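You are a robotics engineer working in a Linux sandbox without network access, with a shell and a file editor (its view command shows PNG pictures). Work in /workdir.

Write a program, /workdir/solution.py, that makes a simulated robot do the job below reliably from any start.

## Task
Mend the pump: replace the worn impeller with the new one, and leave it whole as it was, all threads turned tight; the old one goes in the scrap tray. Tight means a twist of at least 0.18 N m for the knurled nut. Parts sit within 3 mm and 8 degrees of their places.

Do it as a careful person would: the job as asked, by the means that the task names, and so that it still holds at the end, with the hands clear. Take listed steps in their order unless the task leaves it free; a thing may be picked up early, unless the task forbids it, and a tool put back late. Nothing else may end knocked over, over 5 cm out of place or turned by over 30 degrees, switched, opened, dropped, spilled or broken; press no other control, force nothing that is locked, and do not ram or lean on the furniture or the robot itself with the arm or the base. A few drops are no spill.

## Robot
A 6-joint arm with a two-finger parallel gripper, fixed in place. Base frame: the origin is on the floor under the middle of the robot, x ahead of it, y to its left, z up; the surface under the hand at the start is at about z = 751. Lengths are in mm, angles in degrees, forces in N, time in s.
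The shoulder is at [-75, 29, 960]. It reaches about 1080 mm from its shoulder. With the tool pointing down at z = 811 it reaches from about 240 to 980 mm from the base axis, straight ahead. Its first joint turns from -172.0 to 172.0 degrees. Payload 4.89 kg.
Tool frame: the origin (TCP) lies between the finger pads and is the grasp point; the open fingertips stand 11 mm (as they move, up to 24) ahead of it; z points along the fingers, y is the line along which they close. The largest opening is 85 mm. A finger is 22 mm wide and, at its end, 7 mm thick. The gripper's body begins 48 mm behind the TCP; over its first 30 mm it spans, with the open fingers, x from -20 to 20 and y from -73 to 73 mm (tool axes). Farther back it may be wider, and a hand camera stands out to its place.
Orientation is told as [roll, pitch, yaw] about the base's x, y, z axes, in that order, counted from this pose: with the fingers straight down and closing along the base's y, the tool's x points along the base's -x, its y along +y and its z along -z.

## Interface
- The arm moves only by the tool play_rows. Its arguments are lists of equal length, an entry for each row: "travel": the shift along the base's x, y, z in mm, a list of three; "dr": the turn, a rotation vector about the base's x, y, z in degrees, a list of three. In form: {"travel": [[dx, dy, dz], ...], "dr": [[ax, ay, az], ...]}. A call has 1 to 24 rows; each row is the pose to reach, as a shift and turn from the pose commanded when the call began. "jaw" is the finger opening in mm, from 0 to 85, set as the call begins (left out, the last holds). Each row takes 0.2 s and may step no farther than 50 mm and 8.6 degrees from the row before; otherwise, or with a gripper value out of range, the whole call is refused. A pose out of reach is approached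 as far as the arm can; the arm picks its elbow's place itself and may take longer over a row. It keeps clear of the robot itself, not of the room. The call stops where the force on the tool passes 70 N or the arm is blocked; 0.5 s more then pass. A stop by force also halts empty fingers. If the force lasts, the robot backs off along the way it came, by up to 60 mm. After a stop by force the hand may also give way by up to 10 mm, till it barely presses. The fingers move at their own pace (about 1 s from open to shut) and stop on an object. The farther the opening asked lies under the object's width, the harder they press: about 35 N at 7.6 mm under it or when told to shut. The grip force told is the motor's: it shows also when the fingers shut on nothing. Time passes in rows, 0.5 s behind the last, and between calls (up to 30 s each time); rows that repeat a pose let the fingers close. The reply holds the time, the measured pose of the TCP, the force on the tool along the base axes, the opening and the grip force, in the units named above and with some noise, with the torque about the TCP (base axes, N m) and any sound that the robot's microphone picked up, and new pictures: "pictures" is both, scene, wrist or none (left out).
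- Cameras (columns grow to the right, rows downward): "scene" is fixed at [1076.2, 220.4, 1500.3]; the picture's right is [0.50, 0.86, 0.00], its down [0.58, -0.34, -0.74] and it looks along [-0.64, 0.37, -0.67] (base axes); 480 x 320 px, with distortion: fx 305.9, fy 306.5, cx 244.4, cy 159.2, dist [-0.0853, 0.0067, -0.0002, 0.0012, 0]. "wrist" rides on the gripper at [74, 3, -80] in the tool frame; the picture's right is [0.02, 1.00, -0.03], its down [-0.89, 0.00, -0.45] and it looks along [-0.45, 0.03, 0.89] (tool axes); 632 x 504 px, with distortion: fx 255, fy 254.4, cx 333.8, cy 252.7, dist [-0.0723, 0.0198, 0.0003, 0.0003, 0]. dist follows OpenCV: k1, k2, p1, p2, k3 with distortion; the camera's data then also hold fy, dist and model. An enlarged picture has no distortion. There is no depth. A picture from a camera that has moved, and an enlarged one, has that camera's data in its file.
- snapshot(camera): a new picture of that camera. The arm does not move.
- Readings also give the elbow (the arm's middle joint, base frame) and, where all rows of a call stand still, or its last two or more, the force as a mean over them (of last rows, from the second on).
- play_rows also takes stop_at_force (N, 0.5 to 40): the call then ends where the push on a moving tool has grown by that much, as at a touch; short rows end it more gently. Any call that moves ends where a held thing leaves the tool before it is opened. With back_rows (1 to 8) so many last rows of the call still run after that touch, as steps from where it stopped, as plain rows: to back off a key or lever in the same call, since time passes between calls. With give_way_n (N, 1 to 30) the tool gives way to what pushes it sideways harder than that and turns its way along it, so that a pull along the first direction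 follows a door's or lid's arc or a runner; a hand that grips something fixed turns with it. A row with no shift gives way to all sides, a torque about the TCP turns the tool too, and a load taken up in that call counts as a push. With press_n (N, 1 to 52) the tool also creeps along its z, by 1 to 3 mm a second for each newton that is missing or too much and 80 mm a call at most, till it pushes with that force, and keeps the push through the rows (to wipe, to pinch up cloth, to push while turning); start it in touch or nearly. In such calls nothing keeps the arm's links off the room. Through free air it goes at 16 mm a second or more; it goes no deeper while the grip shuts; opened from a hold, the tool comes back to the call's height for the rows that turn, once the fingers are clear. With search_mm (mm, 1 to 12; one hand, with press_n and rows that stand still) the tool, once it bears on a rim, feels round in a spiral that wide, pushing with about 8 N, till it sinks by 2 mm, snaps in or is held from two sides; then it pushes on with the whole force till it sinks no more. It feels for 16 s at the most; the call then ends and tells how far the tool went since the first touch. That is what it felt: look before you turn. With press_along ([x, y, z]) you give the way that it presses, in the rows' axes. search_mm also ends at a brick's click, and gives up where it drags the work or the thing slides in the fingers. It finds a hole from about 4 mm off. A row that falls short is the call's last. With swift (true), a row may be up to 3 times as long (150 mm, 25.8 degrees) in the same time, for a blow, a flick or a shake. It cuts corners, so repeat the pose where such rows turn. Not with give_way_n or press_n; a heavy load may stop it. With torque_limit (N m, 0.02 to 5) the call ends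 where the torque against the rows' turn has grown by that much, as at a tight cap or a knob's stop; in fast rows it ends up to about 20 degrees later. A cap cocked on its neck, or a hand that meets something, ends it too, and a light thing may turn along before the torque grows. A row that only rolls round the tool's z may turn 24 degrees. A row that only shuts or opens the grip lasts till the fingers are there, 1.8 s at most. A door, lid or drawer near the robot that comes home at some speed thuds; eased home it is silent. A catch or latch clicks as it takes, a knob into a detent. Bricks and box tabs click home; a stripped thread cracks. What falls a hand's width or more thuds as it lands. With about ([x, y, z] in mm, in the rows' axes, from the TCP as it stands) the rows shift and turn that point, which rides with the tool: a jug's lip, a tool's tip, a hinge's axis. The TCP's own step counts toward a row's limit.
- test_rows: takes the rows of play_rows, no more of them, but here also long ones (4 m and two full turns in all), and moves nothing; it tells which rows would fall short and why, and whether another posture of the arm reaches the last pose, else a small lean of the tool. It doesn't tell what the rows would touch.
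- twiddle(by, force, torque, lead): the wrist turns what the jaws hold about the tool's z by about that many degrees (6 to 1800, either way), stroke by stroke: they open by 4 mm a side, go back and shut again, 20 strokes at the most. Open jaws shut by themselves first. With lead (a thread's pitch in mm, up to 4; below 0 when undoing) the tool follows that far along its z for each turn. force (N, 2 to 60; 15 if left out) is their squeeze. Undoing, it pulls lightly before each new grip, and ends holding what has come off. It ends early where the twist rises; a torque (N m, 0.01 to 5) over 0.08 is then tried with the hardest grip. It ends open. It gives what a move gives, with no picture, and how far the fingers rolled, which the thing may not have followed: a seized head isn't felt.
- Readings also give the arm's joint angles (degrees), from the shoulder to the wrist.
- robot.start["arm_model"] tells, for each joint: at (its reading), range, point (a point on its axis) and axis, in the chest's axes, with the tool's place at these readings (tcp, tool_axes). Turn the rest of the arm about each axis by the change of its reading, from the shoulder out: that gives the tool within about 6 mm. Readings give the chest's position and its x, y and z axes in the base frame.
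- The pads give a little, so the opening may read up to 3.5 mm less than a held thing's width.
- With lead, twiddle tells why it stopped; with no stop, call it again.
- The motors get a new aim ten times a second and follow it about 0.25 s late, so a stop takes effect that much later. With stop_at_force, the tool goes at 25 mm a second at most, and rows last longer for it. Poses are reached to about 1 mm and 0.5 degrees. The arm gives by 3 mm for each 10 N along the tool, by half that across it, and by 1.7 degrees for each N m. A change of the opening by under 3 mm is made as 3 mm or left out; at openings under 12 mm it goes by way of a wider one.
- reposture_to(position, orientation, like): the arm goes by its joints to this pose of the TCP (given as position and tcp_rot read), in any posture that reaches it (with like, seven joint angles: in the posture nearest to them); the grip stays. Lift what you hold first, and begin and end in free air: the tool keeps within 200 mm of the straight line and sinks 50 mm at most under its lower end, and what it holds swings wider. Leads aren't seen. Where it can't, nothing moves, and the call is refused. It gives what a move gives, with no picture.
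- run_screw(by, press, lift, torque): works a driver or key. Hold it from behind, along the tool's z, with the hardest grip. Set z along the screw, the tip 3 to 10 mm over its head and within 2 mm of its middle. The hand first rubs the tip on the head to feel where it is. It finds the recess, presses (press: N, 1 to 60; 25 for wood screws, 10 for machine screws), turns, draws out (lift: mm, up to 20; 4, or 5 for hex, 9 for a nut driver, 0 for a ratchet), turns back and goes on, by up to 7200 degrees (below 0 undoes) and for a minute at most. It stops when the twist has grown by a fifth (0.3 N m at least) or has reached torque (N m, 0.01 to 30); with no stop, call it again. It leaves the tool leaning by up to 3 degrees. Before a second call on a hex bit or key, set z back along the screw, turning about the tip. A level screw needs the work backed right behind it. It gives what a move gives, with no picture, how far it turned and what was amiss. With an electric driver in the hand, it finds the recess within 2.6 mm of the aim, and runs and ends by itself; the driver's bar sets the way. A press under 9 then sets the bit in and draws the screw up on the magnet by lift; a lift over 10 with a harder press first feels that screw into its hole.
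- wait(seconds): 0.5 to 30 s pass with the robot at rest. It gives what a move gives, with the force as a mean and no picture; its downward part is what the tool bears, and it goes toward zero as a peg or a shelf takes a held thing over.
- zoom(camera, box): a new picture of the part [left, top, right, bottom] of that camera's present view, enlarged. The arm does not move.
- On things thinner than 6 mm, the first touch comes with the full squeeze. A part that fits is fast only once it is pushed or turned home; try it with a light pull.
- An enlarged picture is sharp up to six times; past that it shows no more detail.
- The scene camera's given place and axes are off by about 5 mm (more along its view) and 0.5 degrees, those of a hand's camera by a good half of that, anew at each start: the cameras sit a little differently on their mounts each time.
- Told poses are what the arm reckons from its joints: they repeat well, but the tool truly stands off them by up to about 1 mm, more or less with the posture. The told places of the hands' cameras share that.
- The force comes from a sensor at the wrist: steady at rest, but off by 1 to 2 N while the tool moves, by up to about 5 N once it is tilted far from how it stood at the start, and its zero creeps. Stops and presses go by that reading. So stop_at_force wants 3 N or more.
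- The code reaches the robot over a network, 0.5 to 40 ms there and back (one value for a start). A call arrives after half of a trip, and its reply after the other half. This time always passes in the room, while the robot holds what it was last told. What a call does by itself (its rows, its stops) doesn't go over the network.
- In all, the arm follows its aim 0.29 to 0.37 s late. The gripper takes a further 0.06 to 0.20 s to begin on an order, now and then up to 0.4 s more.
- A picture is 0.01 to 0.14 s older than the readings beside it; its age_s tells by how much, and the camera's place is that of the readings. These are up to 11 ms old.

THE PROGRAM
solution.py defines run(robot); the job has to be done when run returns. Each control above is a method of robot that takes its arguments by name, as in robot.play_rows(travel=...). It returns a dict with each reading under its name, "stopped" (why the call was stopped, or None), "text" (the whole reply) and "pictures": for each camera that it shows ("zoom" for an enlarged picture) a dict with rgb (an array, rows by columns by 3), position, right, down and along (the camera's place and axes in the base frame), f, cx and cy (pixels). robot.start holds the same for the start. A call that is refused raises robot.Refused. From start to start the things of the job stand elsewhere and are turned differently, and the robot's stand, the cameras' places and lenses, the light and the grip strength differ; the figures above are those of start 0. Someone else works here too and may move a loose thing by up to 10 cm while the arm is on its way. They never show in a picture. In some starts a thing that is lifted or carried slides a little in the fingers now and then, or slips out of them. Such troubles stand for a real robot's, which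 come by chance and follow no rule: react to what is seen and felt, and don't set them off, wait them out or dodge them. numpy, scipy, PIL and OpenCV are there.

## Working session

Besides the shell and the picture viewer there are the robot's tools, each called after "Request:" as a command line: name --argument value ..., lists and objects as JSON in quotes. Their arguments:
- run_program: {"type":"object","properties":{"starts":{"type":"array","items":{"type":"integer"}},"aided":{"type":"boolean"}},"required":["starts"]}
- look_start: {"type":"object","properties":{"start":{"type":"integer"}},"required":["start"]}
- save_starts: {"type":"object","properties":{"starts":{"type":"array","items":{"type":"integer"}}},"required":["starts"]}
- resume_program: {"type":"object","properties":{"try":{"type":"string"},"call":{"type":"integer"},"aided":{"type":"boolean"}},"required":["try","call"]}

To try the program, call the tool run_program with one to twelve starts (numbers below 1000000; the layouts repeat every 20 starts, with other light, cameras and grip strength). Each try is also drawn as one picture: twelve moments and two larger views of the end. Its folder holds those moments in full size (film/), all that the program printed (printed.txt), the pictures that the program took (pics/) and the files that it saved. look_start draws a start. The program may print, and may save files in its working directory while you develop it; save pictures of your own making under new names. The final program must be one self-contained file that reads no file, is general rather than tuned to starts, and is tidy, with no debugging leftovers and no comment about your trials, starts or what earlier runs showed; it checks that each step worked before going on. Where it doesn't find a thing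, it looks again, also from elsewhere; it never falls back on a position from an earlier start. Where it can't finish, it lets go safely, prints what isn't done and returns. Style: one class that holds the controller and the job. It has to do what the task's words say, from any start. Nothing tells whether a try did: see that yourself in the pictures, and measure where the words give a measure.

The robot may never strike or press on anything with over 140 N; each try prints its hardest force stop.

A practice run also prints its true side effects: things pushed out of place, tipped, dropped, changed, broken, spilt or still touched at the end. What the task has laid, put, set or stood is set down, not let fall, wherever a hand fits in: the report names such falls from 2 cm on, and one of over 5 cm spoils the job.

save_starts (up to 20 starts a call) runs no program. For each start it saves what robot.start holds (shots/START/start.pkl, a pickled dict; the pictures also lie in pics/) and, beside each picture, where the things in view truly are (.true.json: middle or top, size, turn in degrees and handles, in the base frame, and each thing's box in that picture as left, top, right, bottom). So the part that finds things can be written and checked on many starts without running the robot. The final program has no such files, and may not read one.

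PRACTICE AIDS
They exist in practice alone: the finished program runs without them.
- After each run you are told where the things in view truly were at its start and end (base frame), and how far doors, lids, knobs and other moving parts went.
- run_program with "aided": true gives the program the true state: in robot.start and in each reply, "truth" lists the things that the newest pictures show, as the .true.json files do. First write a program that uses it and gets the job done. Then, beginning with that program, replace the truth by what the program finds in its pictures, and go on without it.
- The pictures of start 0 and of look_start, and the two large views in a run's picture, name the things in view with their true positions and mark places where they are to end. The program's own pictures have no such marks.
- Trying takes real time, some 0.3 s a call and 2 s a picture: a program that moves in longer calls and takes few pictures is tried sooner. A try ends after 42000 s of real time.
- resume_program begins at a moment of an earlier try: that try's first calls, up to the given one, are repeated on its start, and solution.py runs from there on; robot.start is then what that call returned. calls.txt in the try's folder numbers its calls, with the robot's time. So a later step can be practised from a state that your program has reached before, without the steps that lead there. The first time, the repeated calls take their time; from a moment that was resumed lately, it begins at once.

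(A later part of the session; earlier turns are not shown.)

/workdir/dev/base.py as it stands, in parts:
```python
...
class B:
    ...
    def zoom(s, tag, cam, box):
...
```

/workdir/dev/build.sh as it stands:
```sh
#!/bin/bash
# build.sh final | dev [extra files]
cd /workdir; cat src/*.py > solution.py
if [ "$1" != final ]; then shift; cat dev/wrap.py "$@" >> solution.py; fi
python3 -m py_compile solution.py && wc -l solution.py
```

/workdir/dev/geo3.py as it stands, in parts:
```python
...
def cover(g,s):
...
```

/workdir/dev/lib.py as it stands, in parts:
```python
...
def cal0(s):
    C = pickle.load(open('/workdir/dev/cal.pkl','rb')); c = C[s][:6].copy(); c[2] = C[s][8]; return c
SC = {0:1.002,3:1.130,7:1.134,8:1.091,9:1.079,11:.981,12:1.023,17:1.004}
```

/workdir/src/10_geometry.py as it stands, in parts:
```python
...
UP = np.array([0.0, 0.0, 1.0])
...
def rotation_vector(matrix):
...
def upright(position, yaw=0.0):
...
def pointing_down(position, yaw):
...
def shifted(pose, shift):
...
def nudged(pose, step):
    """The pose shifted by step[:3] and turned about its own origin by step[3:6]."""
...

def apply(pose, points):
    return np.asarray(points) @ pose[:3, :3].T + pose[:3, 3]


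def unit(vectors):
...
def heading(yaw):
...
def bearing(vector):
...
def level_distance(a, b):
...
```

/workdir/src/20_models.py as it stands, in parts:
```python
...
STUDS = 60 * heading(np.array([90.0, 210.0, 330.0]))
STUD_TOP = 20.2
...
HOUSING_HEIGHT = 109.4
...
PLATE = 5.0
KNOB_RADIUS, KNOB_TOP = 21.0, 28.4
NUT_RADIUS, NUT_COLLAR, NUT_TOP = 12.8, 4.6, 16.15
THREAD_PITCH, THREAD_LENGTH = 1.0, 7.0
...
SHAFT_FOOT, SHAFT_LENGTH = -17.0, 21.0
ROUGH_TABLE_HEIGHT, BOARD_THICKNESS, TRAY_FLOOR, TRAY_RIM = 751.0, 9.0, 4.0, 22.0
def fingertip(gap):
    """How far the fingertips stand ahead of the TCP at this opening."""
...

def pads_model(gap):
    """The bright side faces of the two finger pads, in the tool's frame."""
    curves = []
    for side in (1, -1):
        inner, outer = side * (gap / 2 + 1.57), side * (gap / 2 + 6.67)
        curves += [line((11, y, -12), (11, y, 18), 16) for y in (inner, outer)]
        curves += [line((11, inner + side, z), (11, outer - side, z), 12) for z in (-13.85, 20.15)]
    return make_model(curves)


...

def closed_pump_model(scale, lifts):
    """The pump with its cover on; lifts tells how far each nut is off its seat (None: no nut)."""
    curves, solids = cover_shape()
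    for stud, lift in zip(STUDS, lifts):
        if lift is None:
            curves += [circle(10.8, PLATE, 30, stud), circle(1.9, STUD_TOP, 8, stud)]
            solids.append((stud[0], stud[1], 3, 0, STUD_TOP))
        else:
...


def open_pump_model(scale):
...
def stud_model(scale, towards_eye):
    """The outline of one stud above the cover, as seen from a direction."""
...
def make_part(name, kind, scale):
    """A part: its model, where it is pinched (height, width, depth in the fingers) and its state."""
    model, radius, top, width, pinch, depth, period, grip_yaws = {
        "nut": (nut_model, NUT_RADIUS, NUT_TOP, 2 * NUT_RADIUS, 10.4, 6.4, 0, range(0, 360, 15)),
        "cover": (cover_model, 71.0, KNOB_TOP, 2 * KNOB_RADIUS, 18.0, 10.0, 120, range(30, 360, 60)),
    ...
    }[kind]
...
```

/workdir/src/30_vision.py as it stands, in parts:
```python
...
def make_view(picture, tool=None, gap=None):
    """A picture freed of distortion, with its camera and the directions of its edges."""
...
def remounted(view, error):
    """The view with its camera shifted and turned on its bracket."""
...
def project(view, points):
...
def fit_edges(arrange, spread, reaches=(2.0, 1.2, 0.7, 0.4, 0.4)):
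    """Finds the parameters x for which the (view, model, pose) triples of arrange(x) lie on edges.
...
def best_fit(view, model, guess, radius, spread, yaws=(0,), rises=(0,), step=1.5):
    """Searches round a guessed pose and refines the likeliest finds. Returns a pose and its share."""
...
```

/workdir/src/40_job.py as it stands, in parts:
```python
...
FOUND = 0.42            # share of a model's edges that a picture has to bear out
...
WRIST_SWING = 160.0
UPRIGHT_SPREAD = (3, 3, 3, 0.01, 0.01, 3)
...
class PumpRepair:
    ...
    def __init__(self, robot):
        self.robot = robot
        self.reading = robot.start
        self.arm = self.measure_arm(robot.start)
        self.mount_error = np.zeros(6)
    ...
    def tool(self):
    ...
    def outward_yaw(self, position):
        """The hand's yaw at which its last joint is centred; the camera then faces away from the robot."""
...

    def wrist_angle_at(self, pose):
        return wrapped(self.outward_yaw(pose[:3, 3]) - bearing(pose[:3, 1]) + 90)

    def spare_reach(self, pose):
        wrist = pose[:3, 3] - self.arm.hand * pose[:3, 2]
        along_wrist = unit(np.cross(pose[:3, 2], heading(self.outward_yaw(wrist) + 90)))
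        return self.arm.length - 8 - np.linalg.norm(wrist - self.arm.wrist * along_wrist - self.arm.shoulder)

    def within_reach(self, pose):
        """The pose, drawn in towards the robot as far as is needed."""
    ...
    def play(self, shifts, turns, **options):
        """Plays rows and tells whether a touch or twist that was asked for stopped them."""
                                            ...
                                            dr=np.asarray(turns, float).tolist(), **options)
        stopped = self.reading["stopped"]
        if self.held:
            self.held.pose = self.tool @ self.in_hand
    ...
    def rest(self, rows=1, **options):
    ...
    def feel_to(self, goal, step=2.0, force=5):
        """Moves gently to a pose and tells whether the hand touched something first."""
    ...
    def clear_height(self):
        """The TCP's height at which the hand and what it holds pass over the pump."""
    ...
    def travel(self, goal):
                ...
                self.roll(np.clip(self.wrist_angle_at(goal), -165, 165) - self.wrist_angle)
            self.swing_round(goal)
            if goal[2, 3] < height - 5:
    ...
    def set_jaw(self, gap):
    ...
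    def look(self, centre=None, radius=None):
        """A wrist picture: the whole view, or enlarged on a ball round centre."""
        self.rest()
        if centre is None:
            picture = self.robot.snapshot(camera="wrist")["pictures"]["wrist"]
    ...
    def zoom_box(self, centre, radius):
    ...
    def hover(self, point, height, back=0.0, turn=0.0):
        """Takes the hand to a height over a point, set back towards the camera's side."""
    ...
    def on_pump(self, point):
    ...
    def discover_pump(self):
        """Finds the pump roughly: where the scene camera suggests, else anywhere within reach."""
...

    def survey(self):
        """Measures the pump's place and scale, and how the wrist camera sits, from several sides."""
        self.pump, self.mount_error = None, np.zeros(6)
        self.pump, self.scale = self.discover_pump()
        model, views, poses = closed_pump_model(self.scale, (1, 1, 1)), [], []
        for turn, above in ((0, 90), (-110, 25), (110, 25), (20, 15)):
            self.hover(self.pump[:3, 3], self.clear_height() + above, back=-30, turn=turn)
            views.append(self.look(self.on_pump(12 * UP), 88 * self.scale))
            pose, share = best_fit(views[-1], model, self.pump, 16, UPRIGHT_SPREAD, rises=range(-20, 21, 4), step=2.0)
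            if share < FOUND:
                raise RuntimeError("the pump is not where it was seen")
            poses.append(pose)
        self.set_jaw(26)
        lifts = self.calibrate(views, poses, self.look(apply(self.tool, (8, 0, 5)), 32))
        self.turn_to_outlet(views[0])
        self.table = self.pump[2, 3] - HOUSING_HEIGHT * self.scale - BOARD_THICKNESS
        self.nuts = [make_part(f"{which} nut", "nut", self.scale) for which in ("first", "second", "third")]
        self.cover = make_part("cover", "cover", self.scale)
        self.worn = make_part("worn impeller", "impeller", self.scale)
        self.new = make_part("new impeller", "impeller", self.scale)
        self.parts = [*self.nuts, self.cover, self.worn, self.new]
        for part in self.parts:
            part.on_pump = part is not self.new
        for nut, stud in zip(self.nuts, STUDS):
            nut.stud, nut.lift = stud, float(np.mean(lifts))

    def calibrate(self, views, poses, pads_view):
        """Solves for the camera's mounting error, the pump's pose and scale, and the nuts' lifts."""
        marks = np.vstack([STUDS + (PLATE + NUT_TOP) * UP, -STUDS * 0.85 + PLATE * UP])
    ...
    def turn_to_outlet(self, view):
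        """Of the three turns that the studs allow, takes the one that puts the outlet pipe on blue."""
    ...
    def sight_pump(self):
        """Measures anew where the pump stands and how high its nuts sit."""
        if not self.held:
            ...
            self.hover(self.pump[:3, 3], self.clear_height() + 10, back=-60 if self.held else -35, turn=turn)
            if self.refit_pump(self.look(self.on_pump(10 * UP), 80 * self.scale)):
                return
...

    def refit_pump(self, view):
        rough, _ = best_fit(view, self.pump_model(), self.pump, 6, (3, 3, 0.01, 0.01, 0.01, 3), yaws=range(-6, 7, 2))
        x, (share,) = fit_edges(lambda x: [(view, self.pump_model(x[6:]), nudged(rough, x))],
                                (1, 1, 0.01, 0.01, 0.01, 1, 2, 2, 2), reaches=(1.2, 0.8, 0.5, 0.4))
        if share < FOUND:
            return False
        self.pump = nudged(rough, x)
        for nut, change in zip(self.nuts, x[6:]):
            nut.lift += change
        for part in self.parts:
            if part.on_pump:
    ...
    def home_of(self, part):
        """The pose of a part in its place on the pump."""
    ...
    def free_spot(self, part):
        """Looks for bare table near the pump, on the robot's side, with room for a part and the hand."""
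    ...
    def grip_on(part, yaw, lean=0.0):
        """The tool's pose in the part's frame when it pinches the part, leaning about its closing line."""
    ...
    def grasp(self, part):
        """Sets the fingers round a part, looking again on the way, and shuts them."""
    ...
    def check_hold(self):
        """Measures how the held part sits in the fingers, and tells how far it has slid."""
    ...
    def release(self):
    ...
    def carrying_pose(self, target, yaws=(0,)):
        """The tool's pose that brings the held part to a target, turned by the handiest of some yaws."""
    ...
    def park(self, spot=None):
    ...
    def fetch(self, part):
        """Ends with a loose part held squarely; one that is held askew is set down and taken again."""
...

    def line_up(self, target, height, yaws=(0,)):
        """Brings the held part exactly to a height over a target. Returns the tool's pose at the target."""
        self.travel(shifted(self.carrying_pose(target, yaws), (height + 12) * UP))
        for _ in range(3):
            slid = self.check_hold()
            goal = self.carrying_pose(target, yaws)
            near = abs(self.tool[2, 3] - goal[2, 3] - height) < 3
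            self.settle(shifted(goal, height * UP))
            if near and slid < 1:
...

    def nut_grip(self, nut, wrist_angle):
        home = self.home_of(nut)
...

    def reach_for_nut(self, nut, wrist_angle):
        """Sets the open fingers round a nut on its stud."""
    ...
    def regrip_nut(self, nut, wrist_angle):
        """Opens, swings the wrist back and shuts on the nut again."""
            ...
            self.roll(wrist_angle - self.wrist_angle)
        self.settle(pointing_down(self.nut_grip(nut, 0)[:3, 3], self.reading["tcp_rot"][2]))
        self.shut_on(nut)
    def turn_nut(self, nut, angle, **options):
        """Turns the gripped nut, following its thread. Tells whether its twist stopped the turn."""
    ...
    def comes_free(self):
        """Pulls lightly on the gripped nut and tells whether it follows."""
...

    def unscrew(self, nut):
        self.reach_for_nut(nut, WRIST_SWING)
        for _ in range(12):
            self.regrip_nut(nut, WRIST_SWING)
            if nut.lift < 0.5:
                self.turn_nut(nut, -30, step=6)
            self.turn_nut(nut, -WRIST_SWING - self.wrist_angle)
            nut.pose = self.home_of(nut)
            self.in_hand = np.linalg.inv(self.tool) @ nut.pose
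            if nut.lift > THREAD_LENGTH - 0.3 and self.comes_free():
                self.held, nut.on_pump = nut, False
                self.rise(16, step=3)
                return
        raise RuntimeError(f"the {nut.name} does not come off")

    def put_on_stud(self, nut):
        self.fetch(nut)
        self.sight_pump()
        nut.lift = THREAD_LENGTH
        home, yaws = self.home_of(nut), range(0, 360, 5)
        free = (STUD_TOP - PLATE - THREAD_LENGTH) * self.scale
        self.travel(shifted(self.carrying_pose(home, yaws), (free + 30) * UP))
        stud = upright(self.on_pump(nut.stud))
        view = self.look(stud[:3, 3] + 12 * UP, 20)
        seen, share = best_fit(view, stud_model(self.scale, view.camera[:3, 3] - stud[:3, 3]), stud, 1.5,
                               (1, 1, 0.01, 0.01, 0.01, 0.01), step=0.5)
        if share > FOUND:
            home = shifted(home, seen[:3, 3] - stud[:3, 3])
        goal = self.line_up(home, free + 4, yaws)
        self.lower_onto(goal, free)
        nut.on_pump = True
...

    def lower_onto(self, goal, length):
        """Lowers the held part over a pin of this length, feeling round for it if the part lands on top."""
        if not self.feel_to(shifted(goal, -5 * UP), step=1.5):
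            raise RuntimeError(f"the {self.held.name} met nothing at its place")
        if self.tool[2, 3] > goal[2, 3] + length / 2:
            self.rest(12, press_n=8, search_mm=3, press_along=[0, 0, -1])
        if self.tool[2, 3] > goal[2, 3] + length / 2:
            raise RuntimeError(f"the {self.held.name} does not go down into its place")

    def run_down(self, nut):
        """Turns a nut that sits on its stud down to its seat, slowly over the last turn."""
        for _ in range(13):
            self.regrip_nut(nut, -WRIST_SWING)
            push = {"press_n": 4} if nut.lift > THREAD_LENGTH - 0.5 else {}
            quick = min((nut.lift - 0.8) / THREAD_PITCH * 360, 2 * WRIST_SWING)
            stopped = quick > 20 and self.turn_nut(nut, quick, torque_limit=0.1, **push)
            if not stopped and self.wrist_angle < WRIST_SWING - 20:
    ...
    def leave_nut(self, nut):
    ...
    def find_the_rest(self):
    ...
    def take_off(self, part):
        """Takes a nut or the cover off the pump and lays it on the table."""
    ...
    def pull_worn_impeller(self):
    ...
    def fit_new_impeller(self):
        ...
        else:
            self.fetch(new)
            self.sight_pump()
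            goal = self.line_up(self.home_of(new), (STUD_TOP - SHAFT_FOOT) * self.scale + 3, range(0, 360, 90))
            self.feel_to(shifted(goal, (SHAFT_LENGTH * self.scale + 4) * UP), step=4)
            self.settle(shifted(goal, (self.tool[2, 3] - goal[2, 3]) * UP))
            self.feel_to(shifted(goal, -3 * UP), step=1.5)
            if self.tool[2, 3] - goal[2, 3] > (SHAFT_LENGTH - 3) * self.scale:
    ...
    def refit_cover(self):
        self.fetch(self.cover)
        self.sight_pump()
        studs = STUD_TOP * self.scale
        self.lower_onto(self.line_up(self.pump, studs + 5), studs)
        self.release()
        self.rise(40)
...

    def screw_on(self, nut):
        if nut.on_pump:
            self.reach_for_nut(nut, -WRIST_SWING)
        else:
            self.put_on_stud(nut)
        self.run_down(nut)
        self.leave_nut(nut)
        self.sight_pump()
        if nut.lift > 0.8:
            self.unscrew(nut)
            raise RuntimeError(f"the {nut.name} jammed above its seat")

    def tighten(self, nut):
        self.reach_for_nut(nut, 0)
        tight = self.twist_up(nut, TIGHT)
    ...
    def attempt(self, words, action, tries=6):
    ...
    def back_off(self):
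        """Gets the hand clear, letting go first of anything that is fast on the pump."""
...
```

```bash
cd /workdir && cp -r src dev/src_v1 && python3 - <<'E'
import re
def sub(path, old, new):
    s=open(path).read(); assert s.count(old)==1, (path, old[:60], s.count(old)); open(path,'w').write(s.replace(old,new))
def method(path, name, new, indent='    '):
    s=open(path).read()
    m=re.search(r'^(%s@\w+\n)?%sdef %s\(.*?(?=^%s(def |@|# ---)|^\S|\Z)'%(indent,indent,name,indent) if indent else r'^def %s\(.*?(?=^\S|\Z)'%name, s, re.S|re.M)
    assert m, name
    tail=re.search(r'\n*$', m.group(0)).group(0)
    open(path,'w').write(s[:m.start()]+(new.strip('\n')+tail if new else '')+s[m.end():])
open('dev/ed.py','w').write('''import re
def sub(path, old, new):
    s=open(path).read(); assert s.count(old)==1, (path, old[:60], s.count(old)); open(path,'w').write(s.replace(old,new))
def _rep(path, pattern, new):
    s=open(path).read(); m=re.search(pattern, s, re.S|re.M); assert m, pattern
    tail=m.group(0)[len(m.group(0).rstrip('\\n')):]
    open(path,'w').write(s[:m.start()]+(new.strip('\\n')+tail if new else '')+s[m.end():])
def method(name, new, path='/workdir/src/40_job.py'): _rep(path, r'^(    @\\w+\\n)?    def %s\\(.*?(?=^    (def |@|# ---)|^\\S|\\Z)'%name, new)
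def func(path, name, new): _rep(path, r'^def %s\\(.*?(?=^\\S|\\Z)'%name, new)
G,M,V,J=['/workdir/src/'+n for n in ('10_geometry.py','20_models.py','30_vision.py','40_job.py')]
''')
E
python3 - <<'E'
import sys; sys.path.insert(0,'/workdir/dev')
from ed import *
sub(G,'''def apply(pose, points):''','''def glide(start, goal, step):
    """Poses on the straight way to a goal, at most step mm and 8 degrees apart."""
    change = np.append(goal[:3, 3] - start[:3, 3], rotation_vector(goal[:3, :3] @ start[:3, :3].T))
    count = int(np.ceil(max(np.linalg.norm(change[:3]) / step, np.linalg.norm(change[3:]) / 8, 1)))
    return [nudged(start, change * (row + 1) / count) for row in range(count)]


def apply(pose, points):''')
func(M,'pads_model','')
sub(M,'2 * NUT_RADIUS, 10.4, 6.4,','2 * NUT_RADIUS, 10.4, 7.9,')
method('wrist_angle_at','''
    def wrist_at(self, pose):
        """Where the last two axes cross at a pose of the tool, and the way that the last but one runs."""
        wrist = pose[:3, 3] - self.arm.hand * pose[:3, 2]
        return wrist, unit(np.cross(pose[:3, 2], heading(self.outward_yaw(wrist) + 90)))

    def wrist_angle_at(self, pose):
        x, y, _ = self.wrist_at(pose)[1] @ pose[:3, :3]
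        return bearing((-x, y))
''')
method('spare_reach','''
    def spare_reach(self, pose):
        wrist, axis = self.wrist_at(pose)
        return self.arm.length - 8 - np.linalg.norm(wrist - self.arm.wrist * axis - self.arm.shoulder)
''')
sub(J,'''        stopped = self.reading["stopped"]
''','''        self.still = not (np.any(shifts) or np.any(turns) or options)
        stopped = self.reading["stopped"]
''')
sub(J,'''        self.reading = robot.start
''','''        self.reading, self.still = robot.start, True
''')
method('move','''
    def move(self, *goals, step=35.0, **options):
        """Goes straight from pose to pose, step mm a row at most, and tells whether it was stopped."""
        path = [self.tool]
        for goal in goals:
            path += glide(path[-1], goal, step)
        for first in range(0, len(path) - 1, 22):
            origin, *rows = path[first:first + 23]
            if self.play([row[:3, 3] - origin[:3, 3] for row in rows],
                         [rotation_vector(row[:3, :3] @ origin[:3, :3].T) for row in rows], **options):
                return True
        return False
''')
method('settle','''
    def settle(self, goal, within=0.8):
        """Goes to a pose in free air and works off what the move falls short by."""
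        for _ in range(4):
            error = np.linalg.inv(goal) @ self.tool
            if (np.linalg.norm(error[:3, 3] * (1, 1, 0.5)) < within
                    and np.linalg.norm(rotation_vector(error[:3, :3])) < 0.65):
                return
            self.move(goal, step=10)
''')
method('travel','''
    def aloft(self, pose):
        return self.within_reach(shifted(pose, max(self.clear_height() - pose[2, 3], 0) * UP))

    def travel(self, goal):
        """Goes up, across and down to a pose."""
        way = []
        if level_distance(goal[:3, 3], self.tool[:3, 3]) > 30 or abs(self.wrist_angle_at(goal) - self.wrist_angle) > 30:
            start, end = self.aloft(self.tool), self.aloft(goal)
            way += [start, start] if start[2, 3] > self.tool[2, 3] + 5 else []
            way += self.way_round(start, end)
            way += [end, end] if end[2, 3] > goal[2, 3] + 5 else []
        self.move(*way, goal)
''')
method('swing_round','''
    def way_round(self, start, end):
        """Poses between two others that keep the hand off the robot and its last joint within range."""
        def polar(pose):
            offset = pose[:3, 3] - self.arm.shoulder
            return np.array([np.hypot(*offset[:2]), bearing(offset), offset[2], self.wrist_angle_at(pose)])

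        change, way = np.abs(polar(end) - polar(start)), []
        for radius, angle, rise, wrist in np.linspace(polar(start), polar(end),
                                                      int(max(change[1] / 50, change[3] / 120)) + 2)[1:-1]:
            position = self.arm.shoulder + radius * heading(angle) + rise * UP
            way.append(self.within_reach(pointing_down(position, self.outward_yaw(position) - wrist)))
        return way
''')
sub(J,'''        self.rest()
        if centre is None:''','''        if not self.still:
            self.rest()
        if centre is None:''')
method('survey','''
    def survey(self):
        """Measures the pump's place and scale, and how the wrist camera sits, from several sides."""
        self.pump, self.mount_error = None, np.zeros(6)
        self.pump, self.scale = self.discover_pump()
        model, views, poses = closed_pump_model(self.scale, (1, 1, 1)), [], []
        for turn, above in ((0, 90), (-110, 25), (110, 25), (20, 15)):
            self.hover(self.pump[:3, 3], self.clear_height() + above, back=-30, turn=turn)
            views.append(self.look(self.on_pump(12 * UP), 88 * self.scale))
            if not poses:
                self.turn_to_outlet(views[0])
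            pose, share = best_fit(views[-1], model, self.pump, 16, UPRIGHT_SPREAD, rises=range(-20, 21, 4), step=2.0)
            if share < FOUND:
                raise RuntimeError("the pump is not where it was seen")
            poses.append(pose)
        lifts = self.calibrate(views, poses)
        self.touch_knob()
        self.table = self.pump[2, 3] - HOUSING_HEIGHT * self.scale - BOARD_THICKNESS
        self.nuts = [make_part(f"{which} nut", "nut", self.scale) for which in ("first", "second", "third")]
        self.cover = make_part("cover", "cover", self.scale)
        self.worn = make_part("worn impeller", "impeller", self.scale)
        self.new = make_part("new impeller", "impeller", self.scale)
        self.parts = [*self.nuts, self.cover, self.worn, self.new]
        for part in self.parts:
            part.on_pump = part is not self.new
        for nut, stud, lift in zip(self.nuts, STUDS, lifts):
            nut.stud, nut.lift = stud, max(lift, 0)
''')
method('calibrate','''
    def calibrate(self, views, poses):
        """Solves for the camera's mounting error, the pump's pose and scale, and the nuts' lifts."""
        marks = np.vstack([STUDS + (PLATE + NUT_TOP) * UP, -STUDS * 0.85 + PLATE * UP])

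        def pump(x):
            return nudged(self.pump, np.array([*x[6:9], 0, 0, x[9]]))

        def mark_misses(x):
            points = apply(pump(x), marks * (self.scale + x[10]))
            misses = [project(remounted(view, x[:6]), points) - project(view, apply(pose, marks * self.scale))
                      for view, pose in zip(views, poses)]
            return np.concatenate([np.ravel(misses), x[:6] / (4, 4, 0.01, 0.4, 0.4, 0.4)])

        def arrange(change):
            x = rough + change
            model = closed_pump_model(self.scale + x[10], x[11:])
            return [(remounted(view, x[:6]), model, pump(x)) for view in views]

        rough = np.append(least_squares(mark_misses, np.zeros(11), loss="soft_l1").x, np.ones(3))
        change, shares = fit_edges(arrange, (1, 1, 0.01, 0.3, 0.3, 0.3, 1, 1, 2, 1, 0.02, 1, 1, 1),
                                   reaches=(1.2, 0.8, 0.5, 0.4, 0.4))
        if min(shares) < FOUND:
            raise RuntimeError("the views of the pump do not agree")
        x = rough + change
        self.mount_error, self.pump, self.scale = x[:6], pump(x), self.scale + x[10]
        return x[11:]

    def touch_knob(self):
        """Feels the height of the cover's knob, and so learns how far back on the hand the camera sits."""
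        self.set_jaw(0)
        top = self.on_pump(KNOB_TOP * UP)
        goal = pointing_down(top + fingertip(0) * UP, self.outward_yaw(top))
        self.travel(shifted(goal, 15 * UP))
        if not self.feel_to(shifted(goal, -15 * UP), step=1.4, force=4):
            raise RuntimeError("the cover's knob is not where it was seen")
        error = self.tool[2, 3] - goal[2, 3]
        self.pump = shifted(self.pump, error * UP)
        self.mount_error[2] -= error
        self.rise(20)
''')
method('refit_pump','''
    def refit_pump(self, view):
        pose, share = best_fit(view, self.pump_model(), self.pump, 6, (3, 3, 0.01, 0.01, 0.01, 3), yaws=range(-6, 7, 2))
        if share > FOUND:
            self.pump = pose
            for part in self.parts:
                if part.on_pump:
                    part.pose = self.home_of(part)
        return share > FOUND
''')
method('pump_model','''
    def pump_model(self):
        if not self.cover.on_pump:
            return open_pump_model(self.scale)
        return closed_pump_model(self.scale, [nut.lift if nut.on_pump else None for nut in self.nuts])
''')
sub(J,'Measures anew where the pump stands and how high its nuts sit.','Measures anew where the pump stands.')
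method('line_up','''
    def line_up(self, target, height, yaws=(0,)):
        """Brings the held part exactly to a height over a target. Returns the tool's pose at the target."""
        self.check_hold()
        goal = self.carrying_pose(target, yaws)
        self.settle(shifted(goal, height * UP), within=0.45)
        return goal
''')
method('nut_grip','''
    def nut_grip(self, nut, wrist_angle=0):
        """The tool's pose at a nut on its stud; the higher the nut sits, the deeper it is taken."""
        home = shifted(self.home_of(nut), -0.3 * nut.lift * UP)
        return home @ self.grip_on(nut, self.outward_yaw(home[:3, 3]) - wrist_angle)
''')
method('reach_for_nut','''
    def reach_for_nut(self, nut):
        """Sets the open fingers round a nut on its stud."""
        self.sight_pump()
        goal = self.nut_grip(nut)
        self.set_jaw(nut.width + 13)
        self.travel(shifted(goal, 22 * UP))
        if self.feel_to(goal, step=4) and self.tool[2, 3] > goal[2, 3] + 2.5:
            raise RuntimeError(f"the fingers met something above the {nut.name}")
''')
sub(J,'''self.settle(pointing_down(self.nut_grip(nut, 0)[:3, 3], self.reading["tcp_rot"][2]))''','''self.settle(self.nut_grip(nut, wrist_angle))''')
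method('unscrew','''
    def unscrew(self, nut):
        """Ends with the nut held, free of its thread."""
        self.reach_for_nut(nut)
        self.regrip_nut(nut, 0)
        self.turn_nut(nut, -30, step=6)
        for _ in range(12):
            nut.pose = self.home_of(nut)
            self.in_hand = np.linalg.inv(self.tool) @ nut.pose
            if nut.lift == THREAD_LENGTH and self.comes_free():
                self.held, nut.on_pump = nut, False
                return
            self.turn_nut(nut, -WRIST_SWING - self.wrist_angle)
            self.regrip_nut(nut, WRIST_SWING)
            self.turn_nut(nut, -self.wrist_angle)
        raise RuntimeError(f"the {nut.name} does not come off")
''')
method('put_on_stud','''
    def put_on_stud(self, nut):
        nut.lift = THREAD_LENGTH
        free, yaws = (STUD_TOP - PLATE - THREAD_LENGTH) * self.scale, range(0, 360, 5)
        self.bring_over_home(nut, free + 24, yaws)
        stud = upright(self.on_pump(nut.stud))
        view = self.look(stud[:3, 3] + 12 * UP, 20)
        seen, share = best_fit(view, stud_model(self.scale, view.camera[:3, 3] - stud[:3, 3]), stud, 1.5,
                               (1, 1, 0.01, 0.01, 0.01, 0.01), step=0.5)
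        home = shifted(self.home_of(nut), (seen[:3, 3] - stud[:3, 3]) * (share > FOUND))
        self.lower_onto(self.line_up(home, free + 5, yaws), free)
        nut.on_pump = True
        self.release()
''')
method('lower_onto','''
    def lower_onto(self, goal, length):
        """Lowers the held part over a pin of this length, feeling round for it if the part lands on top."""
        part = self.held

        def went_down():
            self.check_hold()
            return part.pose[2, 3] < self.home_of(part)[2, 3] + length / 2

        if not self.feel_to(shifted(goal, -5 * UP), step=1.5):
            raise RuntimeError(f"the {part.name} met nothing at its place")
        if not went_down():
            self.rest(12, press_n=8, search_mm=3, press_along=[0, 0, -1])
            if not went_down():
                raise RuntimeError(f"the {part.name} does not go down into its place")
''')
sub(J,'''    def line_up(self''','''    def bring_over_home(self, part, height, yaws=(0,)):
        self.sight_pump()
        self.fetch(part)
        self.travel(shifted(self.carrying_pose(self.home_of(part), yaws), height * UP))

    def line_up(self''')
sub(J,'''            self.fetch(new)
            self.sight_pump()
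            goal = self.line_up(self.home_of(new), (STUD_TOP - SHAFT_FOOT) * self.scale + 3, range(0, 360, 90))
            self.feel_to(shifted(goal, (SHAFT_LENGTH * self.scale + 4) * UP), step=4)
            self.settle(shifted(goal, (self.tool[2, 3] - goal[2, 3]) * UP))
''','''            self.bring_over_home(new, (STUD_TOP - SHAFT_FOOT) * self.scale + 12, range(0, 360, 90))
            goal = self.line_up(self.home_of(new), SHAFT_LENGTH * self.scale + 5, range(0, 360, 90))
''')
sub(J,'''        self.fetch(self.cover)
        self.sight_pump()
        studs = STUD_TOP * self.scale
''','''        studs = STUD_TOP * self.scale
        self.bring_over_home(self.cover, studs + 14)
''')
method('screw_on','''
    def screw_on(self, nut):
        if nut.on_pump:
            self.reach_for_nut(nut)
        else:
            self.put_on_stud(nut)
        self.run_down(nut)
        self.leave_nut(nut)
        if nut.lift > 1.5:
            self.unscrew(nut)
            raise RuntimeError(f"the {nut.name} jammed above its seat")
        nut.lift = 0.0
''')
sub(J,'self.reach_for_nut(nut, 0)','self.reach_for_nut(nut)')
E
cat > dev/drop1.py <<'E'

def _save(job, rec, name, pic, rep):
    r = job.reading
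    _pk.dump(dict(pic=pic, rot=r['tcp_rot'], pos=r['position'], gap=r['finger_gap'], truth=rep.get('truth'), mount=job.mount_error, scale=job.scale, pump=job.pump, table=job.table), open(name + '.pkl', 'wb'))
def _shot(job, rec, name, centre=None, radius=None):
    job.rest()
    rep = rec.snapshot(camera='wrist') if centre is None else rec.zoom(camera='wrist', box=job.zoom_box(centre, radius))
    _save(job, rec, name, list(rep['pictures'].values())[0], rep); return rep.get('truth')
_SEEN = []
def _drop(job, rec, rng, part, spot, name, inbound):
    home = job.home_of(part)[:3, 3]; d = unit((spot - home) * (1, 1, 0))
    L = next(l for l in range(300, 0, -2) if level_distance(home + l * d, job.pump[:3, 3]) < (62 if part.kind == 'nut' else 56) * job.scale + min(part.radius, 52))
    at = rng.uniform(0, L) if rng.random() < 0.8 else 0
    sgn = -1 if inbound else 1
    p0 = job.aloft(job.carrying_pose(upright(home + (at - sgn * 10 * (at > 0)) * d), range(0, 360, 5)))
    job.move(job.aloft(job.tool)); job.travel(p0)
    job.held = None; part.on_pump = False
    job.move(shifted(p0, sgn * 70 * d * (at > 0)), jaw=float(part.width + 20))
    job.set_jaw(85); job.hover(home + at * d, job.clear_height() + 70, back=-30)
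    T = _shot(job, rec, name + '_wide') + rec.snapshot(camera='scene')['truth']
    key = {'nut': 'nut', 'cover': 'cover'}.get(part.kind, part.name)
    T = [t for t in T if key in t['name']]
    if key == 'nut':
        known = _SEEN + [apply(job.home_of(n), 8 * UP) for n in job.nuts if n.on_pump]
        T = [t for t in T if all(np.linalg.norm(np.subtract(t['centre'], k)) > 8 for k in known)]
    if not T: print(name, 'unseen'); return None
    t = T[0]; c = np.array(t['centre']); rel = apply(np.linalg.inv(job.pump), c)
    print(name, 'in' if inbound else 'out', 'at %.0f/%.0f' % (at, L), 'r %.0f b %.0f h %.0f tilt %s' % (np.hypot(*rel[:2]), bearing(rel), c[2] - job.table, t['tilt']))
    for k, (turn, back) in enumerate(((-60, -20), (60, -20))):
        job.hover(c, job.clear_height() + 30, back=back, turn=turn); _shot(job, rec, '%s_z%d' % (name, k), c, part.radius + 15)
    part.pose = upright(c - part.top / 2 * UP, t['yaw'])
    if c[2] < job.table + 80: _SEEN.append(c)
    return t
def _main(job, rec):
    rng = np.random.default_rng(int(abs(rec.start['position'][0]) * 10))
    job.survey(); print('rim', job.pump[2, 3], [t['foot_top_z'] for t in rec.truth if 'cover' in t['name']], KNOB_TOP * job.scale); job.find_the_rest()
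    spot = job.free_spot(job.cover)
    for k, turn in enumerate((0, 90, -90)):
        job.hover(spot, job.clear_height(), turn=turn); job.rest()
        sc = make_view(rec.start['pictures']['scene']); u, v = project(sc, apply(job.tool, (0, 0, -110)))
        rep = rec.zoom(camera='scene', box=[int(u - 90), int(v - 60), int(u + 90), int(v + 60)]); _save(job, rec, 'hand%d' % k, rep['pictures']['zoom'], rep)
    for i, nut in enumerate(job.nuts):
        for rep in range(2):
            try:
                job.unscrew(nut); t = _drop(job, rec, rng, nut, spot, 'nut%d%d' % (i, rep), rng.random() < 0.5)
            except RuntimeError as e:
                print(e); job.back_off(); nut.on_pump = True; t = None; continue
            if t is None or t['centre'][2] < job.table + 80: break
            if level_distance(t['centre'], job.home_of(nut)[:3, 3]) < 3: nut.on_pump = True; continue
            if t['tilt'] < 5:
                job.attempt('x', lambda: (job.grasp(nut), job.park()), 1); _SEEN.append(apply(nut.pose, 8 * UP)); break
            return
        if nut.on_pump: job.take_off(nut); _SEEN.append(apply(nut.pose, 8 * UP))
    job.sight_pump(); job.grasp(job.cover); job.rise(30, step=3); job.cover.on_pump = False
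    job.park(); job.pull_worn_impeller()
    t = _drop(job, rec, rng, job.worn, job.tray[0], 'worn', False)
    if t and t['centre'][2] > job.table + 80: return
    job.fetch(job.new); t = _drop(job, rec, rng, job.new, job.new.pose[:3, 3].copy(), 'new', True)
    job.fetch(job.cover); t = _drop(job, rec, rng, job.cover, job.cover.pose[:3, 3].copy(), 'cover', rng.random() < 0.5)
E
dev/build.sh dev dev/drop1.py
```

```text
1476 solution.py
```

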